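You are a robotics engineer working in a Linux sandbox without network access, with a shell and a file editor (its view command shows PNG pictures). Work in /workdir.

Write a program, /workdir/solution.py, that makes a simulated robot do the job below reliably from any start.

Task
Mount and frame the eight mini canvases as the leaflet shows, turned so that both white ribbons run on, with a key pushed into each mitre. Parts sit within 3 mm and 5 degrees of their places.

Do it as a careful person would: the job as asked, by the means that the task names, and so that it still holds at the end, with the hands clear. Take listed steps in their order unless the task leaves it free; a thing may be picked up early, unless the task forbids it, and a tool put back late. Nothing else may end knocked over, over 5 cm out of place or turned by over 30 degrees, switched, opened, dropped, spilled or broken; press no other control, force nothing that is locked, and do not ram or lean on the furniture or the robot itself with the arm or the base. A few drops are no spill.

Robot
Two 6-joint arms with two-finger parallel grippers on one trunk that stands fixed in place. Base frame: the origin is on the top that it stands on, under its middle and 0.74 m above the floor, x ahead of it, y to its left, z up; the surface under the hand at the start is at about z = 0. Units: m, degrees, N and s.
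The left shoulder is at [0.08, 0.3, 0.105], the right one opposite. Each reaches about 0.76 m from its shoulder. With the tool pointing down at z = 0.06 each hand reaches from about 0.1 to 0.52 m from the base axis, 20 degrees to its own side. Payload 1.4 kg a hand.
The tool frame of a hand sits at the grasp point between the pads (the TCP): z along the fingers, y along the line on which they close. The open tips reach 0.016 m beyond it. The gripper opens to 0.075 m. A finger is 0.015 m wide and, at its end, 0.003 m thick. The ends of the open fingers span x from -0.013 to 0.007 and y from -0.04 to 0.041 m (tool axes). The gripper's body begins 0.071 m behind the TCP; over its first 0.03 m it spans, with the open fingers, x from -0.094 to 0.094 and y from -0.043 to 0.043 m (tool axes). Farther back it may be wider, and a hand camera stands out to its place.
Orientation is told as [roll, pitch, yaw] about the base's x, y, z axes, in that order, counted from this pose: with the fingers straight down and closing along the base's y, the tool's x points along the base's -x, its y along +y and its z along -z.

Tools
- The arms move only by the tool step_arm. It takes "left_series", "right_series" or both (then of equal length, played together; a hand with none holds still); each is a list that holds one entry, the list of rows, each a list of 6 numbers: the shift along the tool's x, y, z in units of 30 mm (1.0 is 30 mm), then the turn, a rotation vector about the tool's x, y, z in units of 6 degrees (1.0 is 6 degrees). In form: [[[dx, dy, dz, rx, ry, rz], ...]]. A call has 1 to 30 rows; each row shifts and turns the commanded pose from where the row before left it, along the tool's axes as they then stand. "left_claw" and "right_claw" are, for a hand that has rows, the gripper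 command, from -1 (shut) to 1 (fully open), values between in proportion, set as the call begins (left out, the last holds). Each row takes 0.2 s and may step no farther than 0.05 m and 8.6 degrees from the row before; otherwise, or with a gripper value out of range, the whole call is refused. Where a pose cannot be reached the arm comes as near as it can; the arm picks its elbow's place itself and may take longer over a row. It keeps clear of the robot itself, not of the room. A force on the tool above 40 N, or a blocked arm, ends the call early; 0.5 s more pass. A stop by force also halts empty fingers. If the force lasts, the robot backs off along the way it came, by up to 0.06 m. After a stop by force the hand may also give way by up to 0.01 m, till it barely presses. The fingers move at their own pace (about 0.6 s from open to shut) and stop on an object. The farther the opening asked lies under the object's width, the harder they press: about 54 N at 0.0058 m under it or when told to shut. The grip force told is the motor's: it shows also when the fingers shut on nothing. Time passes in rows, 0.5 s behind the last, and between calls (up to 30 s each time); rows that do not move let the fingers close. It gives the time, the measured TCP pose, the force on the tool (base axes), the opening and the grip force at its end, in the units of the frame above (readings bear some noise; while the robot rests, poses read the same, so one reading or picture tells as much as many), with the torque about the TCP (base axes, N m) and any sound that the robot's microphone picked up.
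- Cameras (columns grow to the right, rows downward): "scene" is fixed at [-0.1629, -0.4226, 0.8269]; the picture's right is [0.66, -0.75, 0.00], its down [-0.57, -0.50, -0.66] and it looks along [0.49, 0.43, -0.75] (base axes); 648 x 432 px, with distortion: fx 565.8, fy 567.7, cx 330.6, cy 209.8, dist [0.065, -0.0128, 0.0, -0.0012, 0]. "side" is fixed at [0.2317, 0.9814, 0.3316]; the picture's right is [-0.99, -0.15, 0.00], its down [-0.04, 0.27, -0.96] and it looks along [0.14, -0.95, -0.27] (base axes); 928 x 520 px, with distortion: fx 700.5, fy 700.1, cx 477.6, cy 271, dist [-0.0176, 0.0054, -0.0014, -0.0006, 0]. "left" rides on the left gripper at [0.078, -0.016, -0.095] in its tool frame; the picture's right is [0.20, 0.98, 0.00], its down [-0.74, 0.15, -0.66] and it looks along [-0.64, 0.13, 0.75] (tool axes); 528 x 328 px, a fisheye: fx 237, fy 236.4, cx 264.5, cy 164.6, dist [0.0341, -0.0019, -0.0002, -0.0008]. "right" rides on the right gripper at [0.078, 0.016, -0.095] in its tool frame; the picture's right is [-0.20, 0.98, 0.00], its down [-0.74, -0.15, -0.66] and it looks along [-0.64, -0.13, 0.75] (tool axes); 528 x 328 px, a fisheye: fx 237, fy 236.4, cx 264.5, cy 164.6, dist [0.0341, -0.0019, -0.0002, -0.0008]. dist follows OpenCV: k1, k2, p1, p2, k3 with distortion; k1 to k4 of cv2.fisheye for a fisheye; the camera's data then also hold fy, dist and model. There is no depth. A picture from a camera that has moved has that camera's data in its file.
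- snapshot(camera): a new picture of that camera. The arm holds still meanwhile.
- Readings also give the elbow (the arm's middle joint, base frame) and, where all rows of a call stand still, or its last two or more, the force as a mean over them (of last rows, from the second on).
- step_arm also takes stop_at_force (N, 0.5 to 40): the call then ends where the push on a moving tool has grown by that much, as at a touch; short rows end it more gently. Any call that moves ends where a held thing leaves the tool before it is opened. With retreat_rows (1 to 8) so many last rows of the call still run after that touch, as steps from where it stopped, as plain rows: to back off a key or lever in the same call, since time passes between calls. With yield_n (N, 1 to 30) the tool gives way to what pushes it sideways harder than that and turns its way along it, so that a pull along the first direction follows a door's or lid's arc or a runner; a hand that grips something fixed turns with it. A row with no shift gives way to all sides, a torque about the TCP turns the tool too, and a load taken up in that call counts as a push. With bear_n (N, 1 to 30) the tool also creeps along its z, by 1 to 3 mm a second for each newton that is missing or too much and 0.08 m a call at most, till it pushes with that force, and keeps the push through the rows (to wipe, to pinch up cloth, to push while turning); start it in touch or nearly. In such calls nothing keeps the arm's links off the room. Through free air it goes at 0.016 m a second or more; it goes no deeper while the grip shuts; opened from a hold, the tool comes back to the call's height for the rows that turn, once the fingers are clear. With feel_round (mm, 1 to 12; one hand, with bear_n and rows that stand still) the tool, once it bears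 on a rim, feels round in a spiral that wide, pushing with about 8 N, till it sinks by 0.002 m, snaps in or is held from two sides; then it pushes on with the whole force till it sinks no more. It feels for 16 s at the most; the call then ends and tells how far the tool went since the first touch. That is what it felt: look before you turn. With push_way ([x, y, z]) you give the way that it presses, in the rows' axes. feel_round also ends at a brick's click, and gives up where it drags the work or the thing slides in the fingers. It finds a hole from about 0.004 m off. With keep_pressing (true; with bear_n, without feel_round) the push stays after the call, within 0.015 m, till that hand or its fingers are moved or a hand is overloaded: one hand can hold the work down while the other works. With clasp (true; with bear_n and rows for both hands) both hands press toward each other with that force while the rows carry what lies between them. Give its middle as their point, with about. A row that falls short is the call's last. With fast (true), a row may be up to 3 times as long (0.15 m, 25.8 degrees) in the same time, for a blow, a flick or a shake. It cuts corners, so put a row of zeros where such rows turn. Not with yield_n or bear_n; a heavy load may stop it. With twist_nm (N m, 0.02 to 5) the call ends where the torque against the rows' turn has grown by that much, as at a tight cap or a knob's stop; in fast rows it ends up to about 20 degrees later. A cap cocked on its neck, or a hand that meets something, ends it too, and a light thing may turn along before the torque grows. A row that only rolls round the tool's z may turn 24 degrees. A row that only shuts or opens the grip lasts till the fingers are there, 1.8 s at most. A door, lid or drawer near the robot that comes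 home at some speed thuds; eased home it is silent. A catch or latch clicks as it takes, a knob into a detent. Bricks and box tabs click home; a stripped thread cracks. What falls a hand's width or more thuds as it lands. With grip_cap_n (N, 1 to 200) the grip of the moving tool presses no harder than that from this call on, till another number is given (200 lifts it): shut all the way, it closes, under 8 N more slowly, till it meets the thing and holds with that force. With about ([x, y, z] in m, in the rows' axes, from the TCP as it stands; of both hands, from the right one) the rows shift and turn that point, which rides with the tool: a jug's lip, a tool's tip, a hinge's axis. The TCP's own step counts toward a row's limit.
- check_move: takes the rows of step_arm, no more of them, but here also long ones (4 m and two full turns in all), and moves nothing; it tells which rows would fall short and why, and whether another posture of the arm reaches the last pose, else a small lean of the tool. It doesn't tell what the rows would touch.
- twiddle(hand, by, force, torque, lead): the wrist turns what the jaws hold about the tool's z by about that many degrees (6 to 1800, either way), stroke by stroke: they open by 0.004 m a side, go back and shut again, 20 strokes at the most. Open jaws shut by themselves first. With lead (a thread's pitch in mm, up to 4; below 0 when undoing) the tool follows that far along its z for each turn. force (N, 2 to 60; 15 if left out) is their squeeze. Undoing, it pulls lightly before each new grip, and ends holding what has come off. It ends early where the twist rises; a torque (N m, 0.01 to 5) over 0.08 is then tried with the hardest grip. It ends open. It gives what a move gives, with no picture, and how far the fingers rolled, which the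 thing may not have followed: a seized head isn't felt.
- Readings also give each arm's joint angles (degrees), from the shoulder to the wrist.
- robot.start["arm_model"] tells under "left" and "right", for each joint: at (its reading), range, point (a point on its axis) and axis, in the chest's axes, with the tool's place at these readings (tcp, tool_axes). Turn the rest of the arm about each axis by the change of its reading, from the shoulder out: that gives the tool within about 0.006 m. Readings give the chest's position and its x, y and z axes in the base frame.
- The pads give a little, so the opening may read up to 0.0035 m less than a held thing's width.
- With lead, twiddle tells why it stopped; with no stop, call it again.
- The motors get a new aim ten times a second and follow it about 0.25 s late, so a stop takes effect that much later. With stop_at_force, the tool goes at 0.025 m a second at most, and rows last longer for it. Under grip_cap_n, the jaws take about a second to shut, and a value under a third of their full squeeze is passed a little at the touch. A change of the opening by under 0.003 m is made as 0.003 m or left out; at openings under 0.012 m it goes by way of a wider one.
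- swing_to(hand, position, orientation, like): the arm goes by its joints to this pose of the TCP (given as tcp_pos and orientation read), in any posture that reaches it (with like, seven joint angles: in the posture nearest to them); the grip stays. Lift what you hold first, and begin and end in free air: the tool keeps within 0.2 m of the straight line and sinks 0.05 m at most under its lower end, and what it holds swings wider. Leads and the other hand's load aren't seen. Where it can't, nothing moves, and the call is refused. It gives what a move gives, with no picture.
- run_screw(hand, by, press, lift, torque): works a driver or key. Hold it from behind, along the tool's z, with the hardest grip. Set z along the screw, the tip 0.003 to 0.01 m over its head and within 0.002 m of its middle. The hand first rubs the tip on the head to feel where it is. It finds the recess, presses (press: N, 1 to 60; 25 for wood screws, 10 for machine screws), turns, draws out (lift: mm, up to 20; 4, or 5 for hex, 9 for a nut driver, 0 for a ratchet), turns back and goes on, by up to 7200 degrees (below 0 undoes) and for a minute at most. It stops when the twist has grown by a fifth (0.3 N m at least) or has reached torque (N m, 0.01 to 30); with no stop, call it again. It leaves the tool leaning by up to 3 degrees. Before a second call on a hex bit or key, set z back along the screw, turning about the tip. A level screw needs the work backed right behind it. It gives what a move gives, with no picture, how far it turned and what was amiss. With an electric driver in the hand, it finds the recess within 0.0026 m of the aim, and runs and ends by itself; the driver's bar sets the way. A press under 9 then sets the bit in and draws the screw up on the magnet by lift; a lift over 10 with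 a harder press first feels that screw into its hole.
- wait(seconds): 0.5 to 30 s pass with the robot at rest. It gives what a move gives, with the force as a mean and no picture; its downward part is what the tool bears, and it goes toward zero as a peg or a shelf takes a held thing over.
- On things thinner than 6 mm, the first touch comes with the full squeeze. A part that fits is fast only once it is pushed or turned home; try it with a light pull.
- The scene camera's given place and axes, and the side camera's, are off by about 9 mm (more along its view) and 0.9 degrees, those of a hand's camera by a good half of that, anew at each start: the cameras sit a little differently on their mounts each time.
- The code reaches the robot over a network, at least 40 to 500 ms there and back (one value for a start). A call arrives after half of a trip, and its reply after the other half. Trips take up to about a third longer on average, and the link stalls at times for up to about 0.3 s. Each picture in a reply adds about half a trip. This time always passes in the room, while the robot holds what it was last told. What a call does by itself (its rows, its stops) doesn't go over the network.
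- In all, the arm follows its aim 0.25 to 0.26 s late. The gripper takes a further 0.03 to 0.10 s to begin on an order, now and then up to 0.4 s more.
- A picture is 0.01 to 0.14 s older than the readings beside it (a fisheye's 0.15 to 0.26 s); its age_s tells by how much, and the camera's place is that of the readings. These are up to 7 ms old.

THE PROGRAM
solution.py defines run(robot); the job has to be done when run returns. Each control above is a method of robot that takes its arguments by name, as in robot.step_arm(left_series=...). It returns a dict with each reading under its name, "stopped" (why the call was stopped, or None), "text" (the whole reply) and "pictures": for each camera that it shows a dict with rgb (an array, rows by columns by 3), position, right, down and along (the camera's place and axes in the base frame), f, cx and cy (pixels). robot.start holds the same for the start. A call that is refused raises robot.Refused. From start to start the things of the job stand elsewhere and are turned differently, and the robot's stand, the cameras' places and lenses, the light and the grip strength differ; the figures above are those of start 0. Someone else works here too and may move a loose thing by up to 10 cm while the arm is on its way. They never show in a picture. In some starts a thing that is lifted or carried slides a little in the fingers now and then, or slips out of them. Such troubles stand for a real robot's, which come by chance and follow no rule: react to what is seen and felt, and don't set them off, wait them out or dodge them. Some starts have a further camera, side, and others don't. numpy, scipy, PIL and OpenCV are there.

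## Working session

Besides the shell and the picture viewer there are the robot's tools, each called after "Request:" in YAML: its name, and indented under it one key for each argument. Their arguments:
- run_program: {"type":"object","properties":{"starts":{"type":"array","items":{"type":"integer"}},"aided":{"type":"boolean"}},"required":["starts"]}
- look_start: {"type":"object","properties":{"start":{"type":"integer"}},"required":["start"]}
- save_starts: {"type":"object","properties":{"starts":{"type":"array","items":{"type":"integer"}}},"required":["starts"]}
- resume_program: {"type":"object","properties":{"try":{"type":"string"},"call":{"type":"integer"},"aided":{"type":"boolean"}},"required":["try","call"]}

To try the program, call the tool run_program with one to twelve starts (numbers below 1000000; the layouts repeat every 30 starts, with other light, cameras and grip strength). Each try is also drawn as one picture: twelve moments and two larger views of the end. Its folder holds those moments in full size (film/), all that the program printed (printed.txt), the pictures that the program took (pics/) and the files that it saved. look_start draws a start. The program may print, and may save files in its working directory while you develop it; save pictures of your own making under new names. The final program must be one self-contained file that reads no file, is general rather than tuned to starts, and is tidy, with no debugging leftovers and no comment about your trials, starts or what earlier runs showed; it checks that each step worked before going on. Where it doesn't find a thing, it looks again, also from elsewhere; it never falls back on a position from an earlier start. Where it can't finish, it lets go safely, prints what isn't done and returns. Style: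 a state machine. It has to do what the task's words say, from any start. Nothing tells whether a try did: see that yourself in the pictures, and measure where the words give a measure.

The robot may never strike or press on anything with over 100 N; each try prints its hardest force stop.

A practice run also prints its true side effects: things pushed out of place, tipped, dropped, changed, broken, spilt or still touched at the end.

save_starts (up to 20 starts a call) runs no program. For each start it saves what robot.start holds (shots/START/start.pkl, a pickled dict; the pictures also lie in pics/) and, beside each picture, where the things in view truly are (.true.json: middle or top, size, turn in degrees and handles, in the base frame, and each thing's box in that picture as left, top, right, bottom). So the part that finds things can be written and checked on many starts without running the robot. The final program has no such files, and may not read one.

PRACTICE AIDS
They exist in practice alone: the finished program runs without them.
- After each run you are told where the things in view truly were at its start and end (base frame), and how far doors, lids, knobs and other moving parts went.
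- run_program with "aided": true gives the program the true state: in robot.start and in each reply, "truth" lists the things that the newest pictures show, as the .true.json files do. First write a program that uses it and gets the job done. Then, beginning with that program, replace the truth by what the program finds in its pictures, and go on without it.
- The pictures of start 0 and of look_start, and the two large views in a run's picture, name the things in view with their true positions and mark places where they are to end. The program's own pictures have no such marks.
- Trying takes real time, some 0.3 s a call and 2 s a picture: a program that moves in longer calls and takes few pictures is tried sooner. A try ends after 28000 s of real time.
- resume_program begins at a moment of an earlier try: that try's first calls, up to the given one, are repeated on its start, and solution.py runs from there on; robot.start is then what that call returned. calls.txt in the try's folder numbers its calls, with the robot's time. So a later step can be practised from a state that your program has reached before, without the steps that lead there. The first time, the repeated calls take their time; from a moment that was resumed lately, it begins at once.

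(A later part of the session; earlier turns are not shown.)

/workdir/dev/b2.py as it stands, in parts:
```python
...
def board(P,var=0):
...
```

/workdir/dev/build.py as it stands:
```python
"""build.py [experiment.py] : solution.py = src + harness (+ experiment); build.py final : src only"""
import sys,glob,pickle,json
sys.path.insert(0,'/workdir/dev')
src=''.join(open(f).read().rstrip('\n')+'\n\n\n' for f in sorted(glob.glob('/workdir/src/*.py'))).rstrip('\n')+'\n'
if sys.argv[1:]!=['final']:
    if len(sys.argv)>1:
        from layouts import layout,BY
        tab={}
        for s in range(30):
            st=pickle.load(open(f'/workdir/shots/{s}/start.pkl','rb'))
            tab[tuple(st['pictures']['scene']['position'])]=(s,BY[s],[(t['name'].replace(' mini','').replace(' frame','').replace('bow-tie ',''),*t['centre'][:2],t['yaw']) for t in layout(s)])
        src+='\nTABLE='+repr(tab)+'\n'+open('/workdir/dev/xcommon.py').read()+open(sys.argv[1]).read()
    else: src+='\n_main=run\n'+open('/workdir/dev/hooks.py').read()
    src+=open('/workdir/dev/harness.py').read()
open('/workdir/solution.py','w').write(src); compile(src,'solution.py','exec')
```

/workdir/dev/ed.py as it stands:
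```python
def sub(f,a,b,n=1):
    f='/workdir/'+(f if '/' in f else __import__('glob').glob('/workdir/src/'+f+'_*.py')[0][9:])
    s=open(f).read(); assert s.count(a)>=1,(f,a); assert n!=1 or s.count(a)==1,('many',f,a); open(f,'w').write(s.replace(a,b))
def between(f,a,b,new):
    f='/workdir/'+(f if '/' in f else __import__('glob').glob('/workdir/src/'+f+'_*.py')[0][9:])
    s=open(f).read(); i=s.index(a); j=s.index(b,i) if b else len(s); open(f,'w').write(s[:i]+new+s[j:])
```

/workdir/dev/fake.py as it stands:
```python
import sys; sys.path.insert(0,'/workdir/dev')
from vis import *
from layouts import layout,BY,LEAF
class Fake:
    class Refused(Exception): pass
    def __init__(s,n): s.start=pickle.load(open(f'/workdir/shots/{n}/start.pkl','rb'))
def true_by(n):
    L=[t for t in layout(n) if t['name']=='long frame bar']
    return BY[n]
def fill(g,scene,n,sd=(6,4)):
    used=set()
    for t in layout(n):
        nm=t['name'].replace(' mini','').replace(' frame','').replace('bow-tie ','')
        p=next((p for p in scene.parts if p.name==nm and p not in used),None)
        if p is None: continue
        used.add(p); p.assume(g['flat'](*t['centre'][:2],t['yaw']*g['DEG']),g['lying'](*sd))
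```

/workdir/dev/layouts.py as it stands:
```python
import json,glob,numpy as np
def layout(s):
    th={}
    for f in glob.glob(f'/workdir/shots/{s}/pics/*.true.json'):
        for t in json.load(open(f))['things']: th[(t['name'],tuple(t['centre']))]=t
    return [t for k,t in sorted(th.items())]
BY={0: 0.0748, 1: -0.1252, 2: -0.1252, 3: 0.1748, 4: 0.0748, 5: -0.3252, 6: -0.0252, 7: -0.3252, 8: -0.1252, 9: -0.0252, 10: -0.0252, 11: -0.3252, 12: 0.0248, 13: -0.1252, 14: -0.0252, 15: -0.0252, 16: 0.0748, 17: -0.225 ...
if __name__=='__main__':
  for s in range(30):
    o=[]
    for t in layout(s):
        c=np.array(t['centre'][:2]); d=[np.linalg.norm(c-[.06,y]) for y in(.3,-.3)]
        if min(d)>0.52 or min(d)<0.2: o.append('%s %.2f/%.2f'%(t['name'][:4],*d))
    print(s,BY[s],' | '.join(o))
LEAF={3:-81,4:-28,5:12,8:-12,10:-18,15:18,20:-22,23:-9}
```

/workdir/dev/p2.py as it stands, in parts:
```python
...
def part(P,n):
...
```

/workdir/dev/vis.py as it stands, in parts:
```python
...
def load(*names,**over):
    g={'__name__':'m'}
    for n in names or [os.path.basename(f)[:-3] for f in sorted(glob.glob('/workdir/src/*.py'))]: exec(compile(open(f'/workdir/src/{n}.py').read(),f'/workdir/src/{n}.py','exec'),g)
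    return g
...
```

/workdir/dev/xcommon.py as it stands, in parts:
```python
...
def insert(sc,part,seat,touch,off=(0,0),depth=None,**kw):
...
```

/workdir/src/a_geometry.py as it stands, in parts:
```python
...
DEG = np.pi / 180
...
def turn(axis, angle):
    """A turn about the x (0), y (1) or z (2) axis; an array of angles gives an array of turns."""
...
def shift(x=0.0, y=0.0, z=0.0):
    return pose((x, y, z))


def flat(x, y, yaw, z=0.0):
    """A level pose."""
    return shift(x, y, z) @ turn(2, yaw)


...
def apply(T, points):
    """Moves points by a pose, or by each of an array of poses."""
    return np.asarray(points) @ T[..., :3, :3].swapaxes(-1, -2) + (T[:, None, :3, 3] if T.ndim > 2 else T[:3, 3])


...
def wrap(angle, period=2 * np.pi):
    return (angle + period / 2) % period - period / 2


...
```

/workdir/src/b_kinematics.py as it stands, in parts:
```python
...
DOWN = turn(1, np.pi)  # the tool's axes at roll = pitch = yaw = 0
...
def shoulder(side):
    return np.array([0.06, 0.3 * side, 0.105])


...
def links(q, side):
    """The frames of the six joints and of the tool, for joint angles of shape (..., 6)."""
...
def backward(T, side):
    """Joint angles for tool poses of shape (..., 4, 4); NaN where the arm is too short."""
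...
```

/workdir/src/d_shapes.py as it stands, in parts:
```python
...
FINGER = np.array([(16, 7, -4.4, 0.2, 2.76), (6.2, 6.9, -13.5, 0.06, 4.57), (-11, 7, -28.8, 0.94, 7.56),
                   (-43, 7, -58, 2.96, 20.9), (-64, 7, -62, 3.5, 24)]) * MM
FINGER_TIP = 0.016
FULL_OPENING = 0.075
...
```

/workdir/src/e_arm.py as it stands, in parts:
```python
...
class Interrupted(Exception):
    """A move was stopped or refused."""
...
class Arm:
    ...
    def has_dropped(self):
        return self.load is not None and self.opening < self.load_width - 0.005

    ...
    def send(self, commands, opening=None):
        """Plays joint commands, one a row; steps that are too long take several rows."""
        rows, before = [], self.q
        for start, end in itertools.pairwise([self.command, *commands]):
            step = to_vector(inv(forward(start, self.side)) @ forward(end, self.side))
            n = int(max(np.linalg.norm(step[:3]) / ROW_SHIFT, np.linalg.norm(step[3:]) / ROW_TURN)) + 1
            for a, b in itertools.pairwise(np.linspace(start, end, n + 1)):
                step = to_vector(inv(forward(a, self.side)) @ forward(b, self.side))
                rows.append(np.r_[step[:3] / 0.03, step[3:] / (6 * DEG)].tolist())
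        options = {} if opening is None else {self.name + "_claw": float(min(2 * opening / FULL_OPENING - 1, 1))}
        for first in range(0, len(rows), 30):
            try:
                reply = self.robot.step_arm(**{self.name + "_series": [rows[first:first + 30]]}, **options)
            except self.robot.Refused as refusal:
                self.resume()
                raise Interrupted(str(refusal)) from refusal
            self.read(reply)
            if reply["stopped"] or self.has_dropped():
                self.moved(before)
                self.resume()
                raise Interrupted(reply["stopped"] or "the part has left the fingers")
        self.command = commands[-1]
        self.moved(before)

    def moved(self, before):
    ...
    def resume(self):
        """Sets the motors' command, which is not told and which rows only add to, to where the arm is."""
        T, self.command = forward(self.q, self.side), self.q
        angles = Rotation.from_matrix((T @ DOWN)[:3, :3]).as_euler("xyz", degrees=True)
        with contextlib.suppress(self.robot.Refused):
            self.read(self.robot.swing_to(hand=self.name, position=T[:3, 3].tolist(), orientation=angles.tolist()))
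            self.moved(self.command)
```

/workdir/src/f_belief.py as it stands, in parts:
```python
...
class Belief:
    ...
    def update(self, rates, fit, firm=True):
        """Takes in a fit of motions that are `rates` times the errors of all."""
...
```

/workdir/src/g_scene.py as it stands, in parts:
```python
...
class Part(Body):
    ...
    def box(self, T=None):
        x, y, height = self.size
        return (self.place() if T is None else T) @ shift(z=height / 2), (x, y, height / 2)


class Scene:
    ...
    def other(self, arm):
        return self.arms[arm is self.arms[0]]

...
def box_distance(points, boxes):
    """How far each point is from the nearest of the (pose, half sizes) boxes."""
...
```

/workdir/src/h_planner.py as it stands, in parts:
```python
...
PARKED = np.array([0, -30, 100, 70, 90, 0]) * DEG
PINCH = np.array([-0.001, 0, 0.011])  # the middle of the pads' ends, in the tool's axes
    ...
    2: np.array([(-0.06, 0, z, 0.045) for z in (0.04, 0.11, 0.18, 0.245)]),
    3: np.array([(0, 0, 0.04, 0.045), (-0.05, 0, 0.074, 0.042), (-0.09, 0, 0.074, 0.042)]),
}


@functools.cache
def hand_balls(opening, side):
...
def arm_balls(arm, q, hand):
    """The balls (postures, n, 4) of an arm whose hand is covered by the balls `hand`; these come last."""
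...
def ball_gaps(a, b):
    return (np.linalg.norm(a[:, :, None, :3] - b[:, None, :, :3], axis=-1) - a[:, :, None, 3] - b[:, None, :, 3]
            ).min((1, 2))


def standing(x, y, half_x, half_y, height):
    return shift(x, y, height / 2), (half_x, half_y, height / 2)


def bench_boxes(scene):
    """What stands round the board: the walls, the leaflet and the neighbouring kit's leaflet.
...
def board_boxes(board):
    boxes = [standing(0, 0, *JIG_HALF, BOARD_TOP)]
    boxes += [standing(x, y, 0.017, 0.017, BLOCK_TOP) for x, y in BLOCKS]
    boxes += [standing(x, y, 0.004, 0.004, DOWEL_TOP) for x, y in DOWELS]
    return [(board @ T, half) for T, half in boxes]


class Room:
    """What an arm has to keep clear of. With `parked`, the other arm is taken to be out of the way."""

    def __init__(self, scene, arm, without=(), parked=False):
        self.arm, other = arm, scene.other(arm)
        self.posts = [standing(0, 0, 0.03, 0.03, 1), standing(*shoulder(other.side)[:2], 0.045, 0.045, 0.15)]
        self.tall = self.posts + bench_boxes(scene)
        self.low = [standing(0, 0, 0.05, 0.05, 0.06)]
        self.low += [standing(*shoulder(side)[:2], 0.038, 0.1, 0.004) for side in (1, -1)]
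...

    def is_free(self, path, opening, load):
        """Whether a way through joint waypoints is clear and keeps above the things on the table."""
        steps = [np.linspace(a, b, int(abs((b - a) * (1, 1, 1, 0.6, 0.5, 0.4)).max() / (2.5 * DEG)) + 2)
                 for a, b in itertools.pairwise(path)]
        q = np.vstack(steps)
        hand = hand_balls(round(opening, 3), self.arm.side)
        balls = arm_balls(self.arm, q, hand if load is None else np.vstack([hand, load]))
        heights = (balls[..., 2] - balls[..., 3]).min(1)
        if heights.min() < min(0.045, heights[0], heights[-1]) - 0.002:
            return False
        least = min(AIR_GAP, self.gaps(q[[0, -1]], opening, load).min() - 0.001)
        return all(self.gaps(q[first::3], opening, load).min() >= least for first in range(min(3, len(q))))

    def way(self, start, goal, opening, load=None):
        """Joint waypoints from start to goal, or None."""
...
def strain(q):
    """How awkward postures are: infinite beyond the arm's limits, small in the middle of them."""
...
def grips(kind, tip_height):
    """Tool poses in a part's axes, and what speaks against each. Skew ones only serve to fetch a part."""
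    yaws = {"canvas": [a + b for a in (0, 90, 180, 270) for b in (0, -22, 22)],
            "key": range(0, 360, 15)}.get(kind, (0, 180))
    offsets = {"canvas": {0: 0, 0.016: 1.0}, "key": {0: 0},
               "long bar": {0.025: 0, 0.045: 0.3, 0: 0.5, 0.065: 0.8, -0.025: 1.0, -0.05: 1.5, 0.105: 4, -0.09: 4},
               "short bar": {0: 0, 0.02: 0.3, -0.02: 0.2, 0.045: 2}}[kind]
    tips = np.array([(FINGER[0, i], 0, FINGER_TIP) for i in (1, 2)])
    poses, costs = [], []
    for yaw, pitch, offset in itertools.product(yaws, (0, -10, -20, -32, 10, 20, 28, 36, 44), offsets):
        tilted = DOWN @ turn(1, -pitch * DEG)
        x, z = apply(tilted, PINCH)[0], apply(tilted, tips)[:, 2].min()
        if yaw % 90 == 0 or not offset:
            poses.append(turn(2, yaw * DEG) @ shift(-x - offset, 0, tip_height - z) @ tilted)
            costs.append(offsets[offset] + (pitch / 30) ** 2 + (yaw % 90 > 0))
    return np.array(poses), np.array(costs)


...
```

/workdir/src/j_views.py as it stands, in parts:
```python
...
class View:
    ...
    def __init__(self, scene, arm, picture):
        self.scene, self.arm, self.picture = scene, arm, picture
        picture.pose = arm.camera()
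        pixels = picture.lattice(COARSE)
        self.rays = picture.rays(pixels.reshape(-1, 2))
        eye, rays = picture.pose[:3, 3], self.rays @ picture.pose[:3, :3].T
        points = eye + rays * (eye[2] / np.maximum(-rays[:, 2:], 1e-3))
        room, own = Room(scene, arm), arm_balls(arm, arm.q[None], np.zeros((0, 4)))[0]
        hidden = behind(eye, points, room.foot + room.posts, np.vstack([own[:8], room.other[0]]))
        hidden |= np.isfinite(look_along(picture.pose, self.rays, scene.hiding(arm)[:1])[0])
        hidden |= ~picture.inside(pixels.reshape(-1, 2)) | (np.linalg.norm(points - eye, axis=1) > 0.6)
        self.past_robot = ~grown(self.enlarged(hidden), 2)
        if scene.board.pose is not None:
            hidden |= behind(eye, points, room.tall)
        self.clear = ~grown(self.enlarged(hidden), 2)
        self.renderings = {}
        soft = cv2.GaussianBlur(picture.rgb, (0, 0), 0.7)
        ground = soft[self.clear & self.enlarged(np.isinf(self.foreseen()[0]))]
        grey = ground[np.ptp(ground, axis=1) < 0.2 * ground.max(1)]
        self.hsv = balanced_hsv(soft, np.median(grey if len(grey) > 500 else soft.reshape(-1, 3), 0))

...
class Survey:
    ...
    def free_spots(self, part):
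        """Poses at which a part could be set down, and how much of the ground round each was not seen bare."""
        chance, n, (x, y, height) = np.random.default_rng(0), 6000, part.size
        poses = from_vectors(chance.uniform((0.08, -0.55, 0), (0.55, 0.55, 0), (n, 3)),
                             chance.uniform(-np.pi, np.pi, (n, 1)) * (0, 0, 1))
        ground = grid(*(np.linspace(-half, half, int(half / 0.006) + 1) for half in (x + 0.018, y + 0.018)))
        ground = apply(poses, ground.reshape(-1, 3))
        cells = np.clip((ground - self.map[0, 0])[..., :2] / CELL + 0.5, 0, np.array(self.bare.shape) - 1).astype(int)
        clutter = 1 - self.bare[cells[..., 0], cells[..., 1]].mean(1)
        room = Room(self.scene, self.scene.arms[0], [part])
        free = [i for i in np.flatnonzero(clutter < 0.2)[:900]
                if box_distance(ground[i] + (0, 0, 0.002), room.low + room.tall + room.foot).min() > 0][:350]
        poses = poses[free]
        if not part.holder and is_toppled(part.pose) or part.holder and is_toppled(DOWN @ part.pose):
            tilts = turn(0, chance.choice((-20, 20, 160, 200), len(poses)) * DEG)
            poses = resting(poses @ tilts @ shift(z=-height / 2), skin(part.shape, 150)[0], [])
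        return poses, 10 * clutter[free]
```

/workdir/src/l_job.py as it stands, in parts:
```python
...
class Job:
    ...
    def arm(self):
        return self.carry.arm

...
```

```bash
cd /workdir && export OMP_NUM_THREADS=1 OPENBLAS_NUM_THREADS=1; python - <<'E'
import sys; sys.path.insert(0,'dev')
from ed import *
sub('e','''            if reply["stopped"] or self.has_dropped():
                self.moved(before)
                self.resume()
                raise Interrupted(reply["stopped"] or "the part has left the fingers")
''','''            if reply["stopped"] or "out of reach" in reply["text"] or self.has_dropped():
                self.moved(before)
                self.resume()
                raise Interrupted(reply["stopped"] or "the arm fell short or lost its load")
''')
between('h','class Room:','    def is_free','''def robot_boxes():
    """The leaning mast with its foot, and the arms' feet. The controller takes their plates for taller than they are."""
    boxes = [(shift(0.028) @ turn(1, -21 * DEG), (0.018, 0.016, 1)), standing(0, 0, 0.043, 0.043, 0.05)]
    return boxes + [standing(*shoulder(side)[:2], *size) for side in (1, -1)
                    for size in ((0.033, 0.033, 0.13), (0.024, 0.095, 0.049))]


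class Room:
    """What an arm has to keep clear of. With `parked`, the other arm is taken to be out of the way."""

    def __init__(self, scene, arm, without=(), parked=False):
        self.arm, other = arm, scene.other(arm)
        self.robot, self.tall = robot_boxes(), bench_boxes(scene)
        self.low = [standing(*shoulder(side)[:2], 0.038, 0.1, 0.004) for side in (1, -1)]
        self.low += [part.box() for part in scene.parts if part.pose is not None and not part.holder
                     and part not in without]
        if scene.board.pose is not None:
            self.low += board_boxes(scene.board.pose)
        body = hand_balls(FULL_OPENING, other.side)
        self.other = arm_balls(other, (PARKED if parked else other.q)[None], np.vstack([body[:10], body[10::7]]))

    def gaps(self, q, opening, load=None):
        """The least clearance at each of the postures q.

        The table, whose height is sure, may come nearer than other things; the robot itself has to stay farther off.
        """
        hand = hand_balls(round(opening, 3), self.arm.side)
        hand = hand if load is None else np.vstack([hand, load])
        balls = arm_balls(self.arm, q, hand)
        centres, radii = balls[..., :3].reshape(-1, 3), balls[..., 3].ravel()
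        gaps = np.minimum(box_distance(centres, self.tall) - radii, 6 * (centres[:, 2] - radii - 0.002))
        low = centres[:, 2] - radii < 0.08
        if low.any():
            gaps[low] = np.minimum(gaps[low], box_distance(centres[low], self.low) - radii[low])
        outer, upper_arm = balls[:, 4:], links(q, self.arm.side)[1]
        local = (outer[..., :3] - upper_arm[:, None, :3, 3]) @ upper_arm[:, :3, :3]
        along = np.clip(local[..., 2], 0, 0.17)
        own = np.hypot(np.hypot(local[..., 0], local[..., 1]), local[..., 2] - along) - np.interp(along, *UPPER_ARM_GIRTH)
        own = np.minimum(own, box_distance(outer[..., :3].reshape(-1, 3), self.robot).reshape(len(q), -1))
        return np.minimum.reduce([gaps.reshape(len(q), -1).min(1), ball_gaps(balls, self.other) - 0.01,
                                  ((own - outer[..., 3]).min(1) - 0.011) / 3])

''')
sub('h','''    3: np.array([(0, 0, 0.04, 0.045), (-0.05, 0, 0.074, 0.042), (-0.09, 0, 0.074, 0.042)]),
}
''','''    3: np.array([(0, 0, 0.04, 0.045), (-0.05, 0, 0.074, 0.042), (-0.09, 0, 0.074, 0.042)]),
}
UPPER_ARM_GIRTH = (0, 0.066, 0.17), (0.037, 0.025, 0.025)  # its radius along its length, toward the hand
''')
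sub('h','(0, -10, -20, -32, 10, 20, 28, 36, 44)','(0, -10, -20, -32, -42, 10, 20, 28, 36, 43, 48)')
sub('j','room.foot + room.posts','room.robot[::2] + room.robot[1:2]')
sub('j','room.low + room.tall + room.foot','room.low + room.tall + room.robot')
E
grep -n "posts\|\.foot\b" src/*.py; time python dev/feas.py
```

```text
src/e_arm.py:76:        return self.foot() @ forward(q + self.bend(q), self.side) @ from_vector(self.state[12:18] + self.state[18:])
src/e_arm.py:80:        q = backward(inv(self.foot()) @ T @ inv(from_vector(self.state[12:18] + self.state[18:])), self.side)
src/h_planner.py:44:        T = arm.foot() @ frames[link]
0 0.0748 l0.0 l0.0 r0.0 l0.3 l0.4/10 r0.5/10 *r1.2/20 r0.1 *r1.1/20 l0.0 | l0.5/10 *r0.8 l0.0 | l0.3/10 l1.1/20 | l0.0 r0.0 r0.0 *l1.5/20 l0.0 | 14s
1 -0.1252 r0.0 r0.0 r0.2/10 l0.6/20 l0.8/20 r1.2/28 r1.4/28 *r1.5/36 r0.0 | r0.0 l0.0 | r0.2 *r1.2/20 r0.0 | l0.0 r0.2/10 l0.5 *r1.5 r0.0 | 11s
2 -0.1252 r0.2 r0.4/10 r0.7 l1.2/20 *l1.6/36 r0.0 *r1.2/10 r0.1 *r0.8 r0.0 *l0.9/10 r0.0 | l0.0 *r0.8 r0.0 | r0.1 *r1.2/20 r0.0 | r0.0 l0.0 r0.0 l0.4 | 16s
3 0.1748 l0.0 l0.0 r0.3/10 l0.3/10 l0.4/10 l1.1/20 *r1.0/10 l0.0 *l2.0/36 l0.0 | l0.0 r1.0/28 | l0.0 l0.4 | r0.1 l0.6/20 l0.7/20 *r0.8 l0.0 | 11s
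4 0.0748 l0.0 l0.0 l0.2/10 r0.3/10 r0.6/10 r0.9/20 *r0.8 l0.0 *l1.1/20 l0.0 | r0.0 l0.1/10 | l0.7/10 l0.7/20 | l0.0 l0.0 r1.4/20 *r1.1/20 r0.0 | 11s
5 -0.3252 r0.0 r0.0 r0.0 r0.2/10 r0.5/10 r1.1/28 *r1.0/20 r0.0 *r1.5/20 r0.0 | r0.0 r0.0 | r0.0 r0.3/10 | r0.0 r0.0 r0.0 *r2.1/32 r0.1 | 10s
6 -0.0252 r0.0 r0.0 l0.1 l0.2/10 l0.6/10 l0.8/10 r1.0/10 l1.2/28 | l0.0 *r1.2/20 r0.0 | r0.6/10 r1.3/28 | r0.0 r0.0 l0.1/10 l0.2/10 | 9s
7 -0.3252 r0.0 r0.0 r0.0 r0.0 r0.9/20 *r1.1/20 r0.0 *l1.7/36 r0.0 *r2.0/43 r0.0 | r0.0 r0.4 | r0.0 r1.1/10 | r0.0 r0.6/20 r0.8 *r2.3/43 r0.0 | 10s
8 -0.1252 r0.0 r0.0 r0.1 r0.2/10 r0.7/20 r0.8/20 l0.9/20 l1.1/28 | r0.0 r1.4/20 | r0.2/10 r0.8/20 | r0.0 r0.0 l0.5 *l0.8 r0.0 | 9s
9 -0.0252 r0.0 l0.0 r0.1/10 l0.2/10 r0.6 l0.8/20 r1.2/28 *l0.8 r0.0 | r0.0 l0.0 | r0.3/10 *r1.4/28 r0.0 | r0.0 r0.0 l0.1 l1.2/28 | 12s
10 -0.0252 r0.0 r0.1 r0.1/10 l0.2 l0.2/10 l0.4/10 r0.6/20 r0.8 | r0.0 l0.0 | r0.7/20 r1.4/28 | r0.0 l0.0 l0.2 r0.4/10 | 9s
11 -0.3252 r0.0 r0.0 r0.0 r0.0 r0.0 r0.2/10 r0.6/20 *r1.5/36 r0.0 | r0.0 *r0.9 r0.0 | r0.2 r1.1/10 | r0.2/10 r0.8/20 r0.9/20 *r1.7/36 r0.1 | 9s
12 0.0248 l0.0 l0.0 l0.1 l0.2/10 r1.2/28 *r1.2/20 r0.2/10 *l1.2/20 r0.0 *r0.8 r0.0 | l0.0 r0.0 | r0.4 *l2.0/10 l0.2/10 | l0.0 r0.0 r0.0 l0.0 | 13s
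13 -0.1252 r0.0 r0.0 r0.0 r0.1 l0.8/20 r1.4/28 *l0.9/10 r0.0 *r0.9/10 r0.1 | r0.0 l0.0 | r0.1 *r1.1/10 r0.0 | r0.0 r0.0 l0.4 *l1.9/48 r0.0 | 12s
14 -0.0252 r0.0 r0.0 l0.2/10 r0.3 l0.4 l1.5/28 *r1.0/20 r0.0 *r0.8 l0.0 | r0.0 r1.3/28 | r0.6/10 r1.4/28 | l0.0 l0.1 r0.6/20 r0.8/20 | 10s
15 -0.0252 r0.0 r0.1/10 r0.2/10 r0.7/20 l1.2/28 r1.4/20 *l0.9/10 l0.0 *l1.2/20 r0.0 | l0.0 *r0.8 r0.0 | r0.5/10 l1.4/28 | l0.0 r0.0 r0.0 *l2.2/48 l0.0 | 12s
16 0.0748 l0.0 l0.0 r0.0 r0.4/10 l0.6/10 r0.8/20 *r1.1/20 l0.0 *l1.7/36 l0.0 | l0.0 r0.0 | l0.2/10 *l1.4/20 l0.1 | r0.0 r0.0 l0.3/10 *l2.1/36 l0.0 | 14s
17 -0.2252 r0.0 r0.0 r0.0 r0.2/10 r0.3/10 r1.1/10 *l0.8 r0.0 *l1.0/20 r0.0 | r0.0 r0.0 | r0.0 r1.1/10 | r0.0 r0.1/10 r0.5/10 *r1.4/28 r0.1/10 | 11s
18 -0.2252 r0.0 r0.0 r0.0 r0.0 r0.2/10 r1.5/28 *l1.4/36 r0.0 *l2.5/48 r0.0 | r0.0 r0.0 | r0.0 r0.9/10 | r0.1/10 l0.3/10 r0.5/10 *r1.4/20 r0.1/10 | 9s
19 0.0248 r0.0 l0.2/10 r0.6/10 l0.8/20 r0.9/20 *r0.8 l0.0 *l0.8 l0.0 *l1.9/36 r0.0 | r0.0 *l0.9 l0.0 | r0.7/20 l1.4/28 | l0.0 r0.0 r0.0 l0.6/20 | 11s
20 0.1748 l0.0 l0.0 l0.0 l0.0 r0.4/10 *l1.7/36 l0.0 *r0.8 l0.0 *r0.8 l0.0 | l0.0 r0.2/10 | l0.0 l1.0/10 | ? l0.3/10 r0.5/20 *r1.1/20 l0.0 | 11s
21 0.0748 l0.0 r0.1 l0.2/10 l0.2/10 l0.3 r0.4/10 r0.4/10 *r0.9/10 l0.0 | l0.0 r0.0 | l0.2/10 l1.3/28 | l0.0 r0.0 l0.3/10 r1.3/28 | 9s
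22 -0.1252 r0.0 r0.0 l0.2 r0.5/10 r0.5/20 r0.8/20 r1.1/28 *r1.3/10 r0.1 | r0.0 r0.2/10 | r0.1 r0.8/20 | r0.0 r0.0 l1.0/10 *l1.4/28 r0.0 | 9s
23 0.1248 l0.0 l0.0 l0.3 r0.8/20 r0.9/20 r1.0/28 *r0.8 l0.0 *l1.0/10 l0.0 | l0.0 r0.0 | l0.0 l0.2/10 | l0.0 r0.0 l0.2/10 *l1.0/10 l0.1/10 | 14s
24 0.1748 l0.0 l0.0 l0.1/10 l0.2/10 l0.6/20 *r0.9/10 l0.0 *r0.9/10 l0.0 *l2.4/43 l0.0 | l0.0 r0.2/10 | l0.0 l1.0/10 | l0.0 l0.0 l0.5/10 *r1.2/20 l0.2/10 | 12s
25 0.1748 l0.0 l0.0 l0.0 l0.2/10 r0.3/10 *r0.8 l0.0 *l1.4/20 l0.0 *l1.4/36 l0.0 | l0.0 l0.2/10 | l0.0 l1.0/10 | l0.4/10 r0.5/20 l0.5/20 *r1.1/20 l0.0 | 12s
26 -0.1252 r0.0 r0.0 r0.1 r0.2/10 l0.2 r0.6/20 *l1.0/20 r0.0 *l0.8 r0.0 | r0.0 l0.0 | r0.2 *r1.2/20 r0.0 | r0.0 l0.1 l1.1/20 *r1.1/20 r0.0 | 13s
27 0.0248 l0.0 r0.1/10 r0.2/10 r0.5/10 l1.1/28 r1.2/28 *r1.5/32 l0.0 *l1.0/20 r0.0 | l0.0 r0.0 | l0.4/10 r1.4/28 | l0.0 r0.0 l0.2/10 *r2.5/48 r0.0 | 11s
28 -0.0252 r0.0 r0.0 r0.0 l0.2/10 l0.2/10 r1.5/20 *l1.1/20 r0.0 *l1.6/36 l0.0 | r0.0 l0.0 | r0.4/10 *l1.4/28 r0.0 | r0.1 l0.5/20 l0.7/10 r1.4/20 | 12s
29 -0.3252 r0.0 r0.0 r0.0 r0.0 r0.1 r0.6/20 r1.3/28 XXpur | r0.0 r0.6 | r0.0 r0.2 | r0.0 r0.3/10 *r1.6/36 r0.0 *r1.8/43 r0.1 | 6s
real	5m29.198s
user	5m24.942s
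sys	0m4.070s
```

```bash
cd /workdir && export OMP_NUM_THREADS=1 OPENBLAS_NUM_THREADS=1; python dev/why.py 29; cat > dev/t6.py <<'E'
from fake import *
globals().update(load())
tips = np.array([(FINGER[0, i], 0, FINGER_TIP) for i in (1, 2)])
for pitch in (36,43,48,52,56):
    tilted = DOWN @ turn(1, -pitch * DEG); x, z = apply(tilted, PINCH)[0], apply(tilted, tips)[:, 2].min()
    G=shift(-x,0,.005-z)@tilted
    for yaw in (0,10,20,30):
        rs=np.arange(.5,.8,.002); q=backward(np.array([flat(.06+r,.3,yaw*DEG)@G for r in rs]),1); ok=np.isfinite(strain(q))
        H=hand_balls(.06,1); P=apply(G,H[:,:3])
        print(pitch,yaw,rs[ok].max().round(3),(q[ok][-1]/DEG).round(),'cam',round((P[8,2]-H[8,3])*1e3,1))
E
python dev/t6.py
```

```text
29 purple canvas [ 0.647 -0.652] 85 det 0 dist [np.float64(1.118), np.float64(0.684)] take [(0, 0), (0, 0)] put [(8, 4), (101, 54)] [ 0.354 -0.228]
36 0 0.628 [-0. 69. 25. 50. 90. -0.] cam 33.0
36 10 0.626 [ 1. 69. 25. 50. 97.  9.] cam 33.0
36 20 0.62 [  2.  68.  26.  52. 103.  18.] cam 33.0
36 30 0.61 [  4.  67.  28.  54. 109.  28.] cam 33.0
43 0 0.658 [-0. 70. 27. 40. 90. -0.] cam 16.7
43 10 0.656 [ 2. 70. 26. 41. 98.  9.] cam 16.7
43 20 0.65 [  3.  71.  25.  44. 106.  17.] cam 16.7
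43 30 0.638 [  5.  70.  26.  47. 113.  27.] cam 16.7
48 0 0.68 [-0. 72. 25. 35. 90. -0.] cam 4.8
48 10 0.676 [ 2. 71. 28. 34. 99.  8.] cam 4.8
48 20 0.67 [  4.  72.  25.  38. 107.  16.] cam 4.8
48 30 0.656 [  5.  70.  28.  40. 115.  25.] cam 4.8
52 0 0.696 [-0. 74. 25. 30. 90. -0.] cam -4.9
52 10 0.692 [ 2. 72. 27. 29. 99.  7.] cam -4.9
52 20 0.684 [  4.  72.  27.  31. 109.  15.] cam -4.9
52 30 0.672 [  6.  73.  25.  36. 117.  24.] cam -4.9
56 0 0.71 [-0. 74. 27. 23. 90. -0.] cam -14.6
56 10 0.708 [  2.  75.  25.  25. 100.   7.] cam -14.6
56 20 0.7 [  4.  75.  24.  27. 110.  14.] cam -14.6
56 30 0.686 [  6.  75.  24.  31. 119.  22.] cam -14.6
```

```bash
cd /workdir && export OMP_NUM_THREADS=1 OPENBLAS_NUM_THREADS=1; python - <<'E'
import sys; sys.path.insert(0,'dev')
from ed import *
sub('h','for b in (0, -22, 22)]','for b in (0, -12, 12, -24, 24)]')
sub('h','''        if yaw % 90 == 0 or not offset:
''','''        skew = abs(wrap(yaw, 90))
        if skew < 15 or not offset:
''')
sub('h','(pitch / 30) ** 2 + (yaw % 90 > 0))','(pitch / 30) ** 2 + (skew > 0) * (0.6 + 0.02 * min(skew, 24)))')
E
python dev/feas.py 29 18 0 && python dev/build.py
```

```text
29 -0.3252 r0.0 r0.0 r0.0 r0.0 r0.1 r0.6/20 r1.3/28 *r2.9/48 r0.0 | r0.0 r0.6 | r0.0 r0.2 | r0.0 r0.3/10 *r1.6/36 r0.0 *r1.8/43 r0.1 | 10s
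18 -0.2252 r0.0 r0.0 r0.0 r0.0 r0.2/10 r1.5/28 *l1.4/36 r0.0 *l2.5/48 r0.0 | r0.0 r0.0 | r0.0 r0.9/10 | r0.1/10 l0.3/10 r0.5/10 *r1.4/20 r0.1/10 | 10s
0 0.0748 l0.0 l0.0 r0.0 l0.3 l0.4/10 r0.5/10 *r1.2/20 r0.1 *r1.1/20 l0.0 | l0.5/10 *r0.8 l0.0 | l0.3/10 l1.1/20 | l0.0 r0.0 r0.0 *l1.5/10 l0.0 | 13s
```

Request:
run_program:
  starts: [0,29,18,5,13,9]

```text
start 0: the program ran to its end; ended at 1086 s after 693 calls; force stops 0; side effects: none; picture: runs/016_start0/film.png
truly, at the start (base frame, m): long frame bar middle [0.466, 0.063, 0.01], turned -87.0 degrees; long frame bar middle [0.517, 0.075, 0.01], turned 90.0 degrees; short frame bar middle [0.299, 0.274, 0.01], turned 179.0 degrees; short frame bar middle [0.347, -0.147, 0.01], turned 11.0 degrees; bow-tie key middle [0.135, 0.239, 0.009], turned 74.0 degrees; bow-tie key middle [0.315, -0.219, 0.009], turned 162.0 degrees; bow-tie key middle [0.341, 0.359, 0.009], turned -68.0 degrees; bow-tie key middle [0.389, -0.239, 0.009], turned -100.0 degrees; purple mini canvas middle [0.103, -0.103, 0.008], turned -1.0 degrees; blue mini canvas middle [0.509, 0.438, 0.008], turned 137.0 degrees; teal mini canvas middle [0.501, -0.318, 0.008], turned 8.0 degrees; green mini canvas middle [0.106, 0.154, 0.008], turned -177.0 degrees; pink mini canvas middle [0.418, 0.377, 0.008], turned 86.0 degrees; red mini canvas middle [0.14, -0.215, 0.008], turned -164.0 degrees; orange mini canvas middle [0.262, 0.376, 0.008], turned 166.0 degrees; yellow mini canvas middle [0.153, 0.035, 0.008], turned 5.0 degrees
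truly, at the end (base frame, m): long frame bar middle [0.402, 0.075, 0.024], turned -90.0 degrees; long frame bar middle [0.237, 0.075, 0.024], turned 90.0 degrees; short frame bar middle [0.319, -0.072, 0.024], turned 180.0 degrees; short frame bar middle [0.32, 0.222, 0.024], turned 0.0 degrees; bow-tie key middle [0.399, 0.219, 0.033], turned 135.0 degrees; bow-tie key middle [0.399, -0.07, 0.033], turned 45.0 degrees; bow-tie key middle [0.24, 0.22, 0.033], turned -136.0 degrees; bow-tie key middle [0.24, -0.069, 0.033], turned -45.0 degrees; purple mini canvas middle [0.352, 0.173, 0.03], turned -90.0 degrees; blue mini canvas middle [0.352, 0.108, 0.03], turned -90.0 degrees; teal mini canvas middle [0.353, 0.043, 0.03], turned -90.0 degrees; green mini canvas middle [0.352, -0.022, 0.03], turned -90.0 degrees; pink mini canvas middle [0.287, 0.173, 0.03], turned -90.0 degrees; red mini canvas middle [0.287, 0.108, 0.03], turned -90.0 degrees; orange mini canvas middle [0.287, 0.043, 0.03], turned -90.0 degrees; yellow mini canvas middle [0.287, -0.022, 0.03], turned -90.0 degrees
All canvases, bars and keys are in place.

start 29: the program ran to its end; ended at 489 s after 236 calls; force stops 0; side effects: none; picture: runs/016_start29/film.png
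truly, at the start (base frame, m): long frame bar middle [0.459, -0.395, 0.01], turned -89.0 degrees; long frame bar middle [0.509, -0.345, 0.01], turned 90.0 degrees; short frame bar middle [0.151, -0.216, 0.01], turned -83.0 degrees; short frame bar middle [0.107, -0.559, 0.01], turned -58.0 degrees; bow-tie key middle [0.457, -0.066, 0.009], turned 150.0 degrees; bow-tie key middle [0.563, -0.656, 0.009], turned 52.0 degrees; bow-tie key middle [0.598, -0.064, 0.009], turned -98.0 degrees; bow-tie key middle [0.205, -0.668, 0.009], turned -57.0 degrees; purple mini canvas middle [0.647, -0.652, 0.008], turned 85.0 degrees; blue mini canvas middle [0.472, -0.131, 0.008], turned 15.0 degrees; teal mini canvas middle [0.373, -0.541, 0.008], turned -119.0 degrees; green mini canvas middle [0.111, -0.065, 0.008], turned -73.0 degrees; pink mini canvas middle [0.486, 0.022, 0.008], turned 0.0 degrees; red mini canvas middle [0.282, -0.624, 0.008], turned 38.0 degrees; orange mini canvas middle [0.393, -0.035, 0.008], turned 108.0 degrees; yellow mini canvas middle [0.407, -0.665, 0.008], turned -45.0 degrees
truly, at the end (base frame, m): long frame bar middle [0.459, -0.395, 0.01], turned -89.0 degrees; long frame bar middle [0.509, -0.345, 0.01], turned 90.0 degrees; short frame bar middle [0.151, -0.216, 0.01], turned -83.0 degrees; short frame bar middle [0.107, -0.559, 0.01], turned -58.0 degrees; bow-tie key middle [0.457, -0.066, 0.009], turned 150.0 degrees; bow-tie key middle [0.563, -0.656, 0.009], turned 52.0 degrees; bow-tie key middle [0.598, -0.064, 0.009], turned -98.0 degrees; bow-tie key middle [0.205, -0.668, 0.009], turned -57.0 degrees; purple mini canvas middle [0.647, -0.652, 0.008], turned 85.0 degrees; blue mini canvas middle [0.352, -0.292, 0.03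], turned -90.0 degrees; teal mini canvas middle [0.353, -0.358, 0.03], turned -90.0 degrees; green mini canvas middle [0.352, -0.422, 0.03], turned -90.0 degrees; pink mini canvas middle [0.287, -0.228, 0.03], turned -90.0 degrees; red mini canvas middle [0.287, -0.292, 0.03], turned -90.0 degrees; orange mini canvas middle [0.287, -0.358, 0.03], turned -90.0 degrees; yellow mini canvas middle [0.288, -0.423, 0.03], turned -90.0 degrees
Not done: purple canvas, short bar, short bar, long bar, long bar, key, key, key, key

start 18: the program ran to its end; ended at 630 s after 328 calls; force stops 0; side effects: none; picture: runs/016_start18/film.png
truly, at the start (base frame, m): long frame bar middle [0.47, -0.222, 0.01], turned -88.0 degrees; long frame bar middle [0.517, -0.225, 0.01], turned 90.0 degrees; short frame bar middle [0.333, -0.007, 0.01], turned -1.0 degrees; short frame bar middle [0.337, -0.434, 0.01], turned -180.0 degrees; bow-tie key middle [0.463, 0.083, 0.009], turned 31.0 degrees; bow-tie key middle [0.187, -0.289, 0.009], turned 158.0 degrees; bow-tie key middle [0.32, 0.044, 0.009], turned 142.0 degrees; bow-tie key middle [0.142, -0.31, 0.009], turned -57.0 degrees; purple mini canvas middle [0.377, -0.632, 0.008], turned -166.0 degrees; blue mini canvas middle [0.663, 0.109, 0.008], turned -139.0 degrees; teal mini canvas middle [0.506, -0.636, 0.008], turned -85.0 degrees; green mini canvas middle [0.129, -0.106, 0.008], turned -15.0 degrees; pink mini canvas middle [0.581, 0.056, 0.008], turned -107.0 degrees; red mini canvas middle [0.294, -0.61, 0.008], turned -140.0 degrees; orange mini canvas middle [0.135, -0.002, 0.008], turned -111.0 degrees; yellow mini canvas middle [0.198, -0.488, 0.008], turned 93.0 degrees
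truly, at the end (base frame, m): long frame bar middle [0.47, -0.222, 0.01], turned -88.0 degrees; long frame bar middle [0.517, -0.225, 0.01], turned 90.0 degrees; short frame bar middle [0.333, -0.007, 0.01], turned -1.0 degrees; short frame bar middle [0.337, -0.434, 0.01], turned -180.0 degrees; bow-tie key middle [0.463, 0.083, 0.009], turned 31.0 degrees; bow-tie key middle [0.187, -0.289, 0.009], turned 158.0 degrees; bow-tie key middle [0.32, 0.044, 0.009], turned 142.0 degrees; bow-tie key middle [0.142, -0.31, 0.009], turned -57.0 degrees; purple mini canvas middle [0.352, -0.127, 0.03], turned -90.0 degrees; blue mini canvas middle [0.663, 0.109, 0.008], turned -139.0 degrees; teal mini canvas middle [0.506, -0.637, 0.008], turned -86.0 degrees; green mini canvas middle [0.352, -0.323, 0.03], turned -90.0 degrees; pink mini canvas middle [0.287, -0.128, 0.03], turned -90.0 degrees; red mini canvas middle [0.288, -0.192, 0.03], turned -90.0 degrees; orange mini canvas middle [0.287, -0.258, 0.03], turned -90.0 degrees; yellow mini canvas middle [0.287, -0.323, 0.03], turned -90.0 degrees
Not done: blue canvas, teal canvas, short bar, short bar, long bar, long bar, key, key, key, key

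start 5: the program ran to its end; ended at 756 s after 467 calls; force stops 0; side effects: none; picture: runs/016_start5/film.png
truly, at the start (base frame, m): long frame bar middle [0.464, -0.331, 0.01], turned -91.0 degrees; long frame bar middle [0.51, -0.291, 0.01], turned 90.0 degrees; short frame bar middle [0.167, -0.054, 0.01], turned -11.0 degrees; short frame bar middle [0.322, -0.588, 0.01], turned 174.0 degrees; bow-tie key middle [0.125, -0.137, 0.009], turned -71.0 degrees; bow-tie key middle [0.078, -0.54, 0.009], turned -111.0 degrees; bow-tie key middle [0.294, -0.124, 0.009], turned 77.0 degrees; bow-tie key middle [0.125, -0.348, 0.009], turned 119.0 degrees; purple mini canvas middle [0.469, -0.603, 0.008], turned 64.0 degrees; blue mini canvas middle [0.423, -0.019, 0.008], turned -88.0 degrees; teal mini canvas middle [0.407, -0.705, 0.008], turned 176.0 degrees; green mini canvas middle [0.132, -0.203, 0.008], turned 51.0 degrees; pink mini canvas middle [0.395, -0.1, 0.008], turned -99.0 degrees; red mini canvas middle [0.245, -0.689, 0.008], turned -68.0 degrees; orange mini canvas middle [0.5, -0.064, 0.008], turned 48.0 degrees; yellow mini canvas middle [0.038, -0.46, 0.008], turned 145.0 degrees
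truly, at the end (base frame, m): long frame bar middle [0.402, -0.325, 0.024], turned -90.0 degrees; long frame bar middle [0.237, -0.325, 0.024], turned 90.0 degrees; short frame bar middle [0.32, -0.178, 0.024], turned 0.0 degrees; short frame bar middle [0.32, -0.472, 0.024], turned 180.0 degrees; bow-tie key middle [0.399, -0.181, 0.033], turned -45.0 degrees; bow-tie key middle [0.241, -0.469, 0.033], turned 135.0 degrees; bow-tie key middle [0.24, -0.18, 0.033], turned 45.0 degrees; bow-tie key middle [0.125, -0.348, 0.009], turned 119.0 degrees; purple mini canvas middle [0.353, -0.228, 0.03], turned -90.0 degrees; blue mini canvas middle [0.353, -0.293, 0.03], turned -90.0 degrees; teal mini canvas middle [0.352, -0.357, 0.03], turned -89.0 degrees; green mini canvas middle [0.352, -0.422, 0.03], turned -90.0 degrees; pink mini canvas middle [0.287, -0.228, 0.03], turned -90.0 degrees; red mini canvas middle [0.287, -0.293, 0.03], turned -90.0 degrees; orange mini canvas middle [0.287, -0.357, 0.03], turned -90.0 degrees; yellow mini canvas middle [0.287, -0.422, 0.03], turned -90.0 degrees
Not done: key

start 13: the program ran to its end; ended at 1020 s after 536 calls; force stops 0; side effects: none; picture: runs/016_start13/film.png
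truly, at the start (base frame, m): long frame bar middle [0.46, -0.104, 0.01], turned -87.0 degrees; long frame bar middle [0.516, -0.137, 0.01], turned 89.0 degrees; short frame bar middle [0.31, 0.081, 0.01], turned 0.0 degrees; short frame bar middle [0.425, -0.352, 0.01], turned 177.0 degrees; bow-tie key middle [0.38, 0.181, 0.009], turned 136.0 degrees; bow-tie key middle [0.317, -0.505, 0.009], turned 27.0 degrees; bow-tie key middle [0.644, 0.139, 0.009], turned -34.0 degrees; bow-tie key middle [0.334, -0.458, 0.009], turned -105.0 degrees; purple mini canvas middle [0.185, -0.338, 0.008], turned -81.0 degrees; blue mini canvas middle [0.495, 0.296, 0.008], turned 37.0 degrees; teal mini canvas middle [0.475, -0.471, 0.008], turned -128.0 degrees; green mini canvas middle [0.126, -0.017, 0.008], turned -93.0 degrees; pink mini canvas middle [0.513, 0.197, 0.008], turned 137.0 degrees; red mini canvas middle [0.188, -0.475, 0.008], turned 95.0 degrees; orange mini canvas middle [0.134, 0.172, 0.008], turned -81.0 degrees; yellow mini canvas middle [0.266, -0.423, 0.008], turned 138.0 degrees
truly, at the end (base frame, m): long frame bar middle [0.405, -0.126, 0.042], turned -92.0 degrees; long frame bar middle [0.237, -0.125, 0.024], turned 90.0 degrees; short frame bar middle [0.32, 0.023, 0.024], turned 0.0 degrees; short frame bar middle [0.32, -0.273, 0.024], turned -180.0 degrees; bow-tie key middle [0.38, 0.181, 0.009], turned 136.0 degrees; bow-tie key middle [0.317, -0.505, 0.009], turned 27.0 degrees; bow-tie key middle [0.644, 0.139, 0.009], turned -34.0 degrees; bow-tie key middle [0.334, -0.458, 0.009], turned -105.0 degrees; purple mini canvas middle [0.352, -0.028, 0.03], turned -90.0 degrees; blue mini canvas middle [0.352, -0.093, 0.03], turned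 -90.0 degrees; teal mini canvas middle [0.352, -0.158, 0.03], turned -90.0 degrees; green mini canvas middle [0.352, -0.223, 0.03], turned -90.0 degrees; pink mini canvas middle [0.287, -0.028, 0.03], turned -90.0 degrees; red mini canvas middle [0.287, -0.093, 0.03], turned -90.0 degrees; orange mini canvas middle [0.288, -0.157, 0.03], turned -90.0 degrees; yellow mini canvas middle [0.287, -0.223, 0.03], turned -90.0 degrees
Not done: long bar, key, key, key, key

start 9: the program ran to its end; ended at 1109 s after 616 calls; force stops 0; side effects: none; picture: runs/016_start9/film.png
truly, at the start (base frame, m): long frame bar middle [0.471, -0.08, 0.01], turned -91.0 degrees; long frame bar middle [0.519, -0.012, 0.01], turned 90.0 degrees; short frame bar middle [0.307, 0.184, 0.01], turned 0.0 degrees; short frame bar middle [0.252, -0.332, 0.01], turned 68.0 degrees; bow-tie key middle [0.444, 0.164, 0.009], turned 112.0 degrees; bow-tie key middle [0.375, -0.302, 0.009], turned 128.0 degrees; bow-tie key middle [0.563, 0.343, 0.009], turned -94.0 degrees; bow-tie key middle [0.427, -0.328, 0.009], turned -88.0 degrees; purple mini canvas middle [0.112, -0.159, 0.008], turned 172.0 degrees; blue mini canvas middle [0.346, 0.251, 0.008], turned -71.0 degrees; teal mini canvas middle [0.605, -0.366, 0.008], turned -154.0 degrees; green mini canvas middle [0.134, 0.092, 0.008], turned 111.0 degrees; pink mini canvas middle [0.489, 0.237, 0.008], turned -2.0 degrees; red mini canvas middle [0.344, -0.393, 0.008], turned 171.0 degrees; orange mini canvas middle [0.219, 0.273, 0.008], turned -131.0 degrees; yellow mini canvas middle [0.145, -0.053, 0.008], turned 43.0 degrees
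truly, at the end (base frame, m): long frame bar middle [0.403, -0.025, 0.024], turned -90.0 degrees; long frame bar middle [0.238, -0.024, 0.024], turned 90.0 degrees; short frame bar middle [0.32, 0.123, 0.024], turned 0.0 degrees; short frame bar middle [0.32, -0.172, 0.024], turned 180.0 degrees; bow-tie key middle [0.241, 0.121, 0.033], turned 45.0 degrees; bow-tie key middle [0.241, -0.169, 0.033], turned 135.0 degrees; bow-tie key middle [0.4, 0.119, 0.033], turned -45.0 degrees; bow-tie key middle [0.4, -0.169, 0.033], turned -135.0 degrees; purple mini canvas middle [0.353, 0.073, 0.03], turned -91.0 degrees; blue mini canvas middle [0.353, 0.008, 0.03], turned -90.0 degrees; teal mini canvas middle [0.353, -0.057, 0.03], turned -90.0 degrees; green mini canvas middle [0.353, -0.122, 0.03], turned -90.0 degrees; pink mini canvas middle [0.288, 0.073, 0.03], turned -90.0 degrees; red mini canvas middle [0.288, 0.008, 0.03], turned -90.0 degrees; orange mini canvas middle [0.288, -0.056, 0.03], turned -90.0 degrees; yellow mini canvas middle [0.287, -0.122, 0.03], turned -90.0 degrees
All canvases, bars and keys are in place.
```

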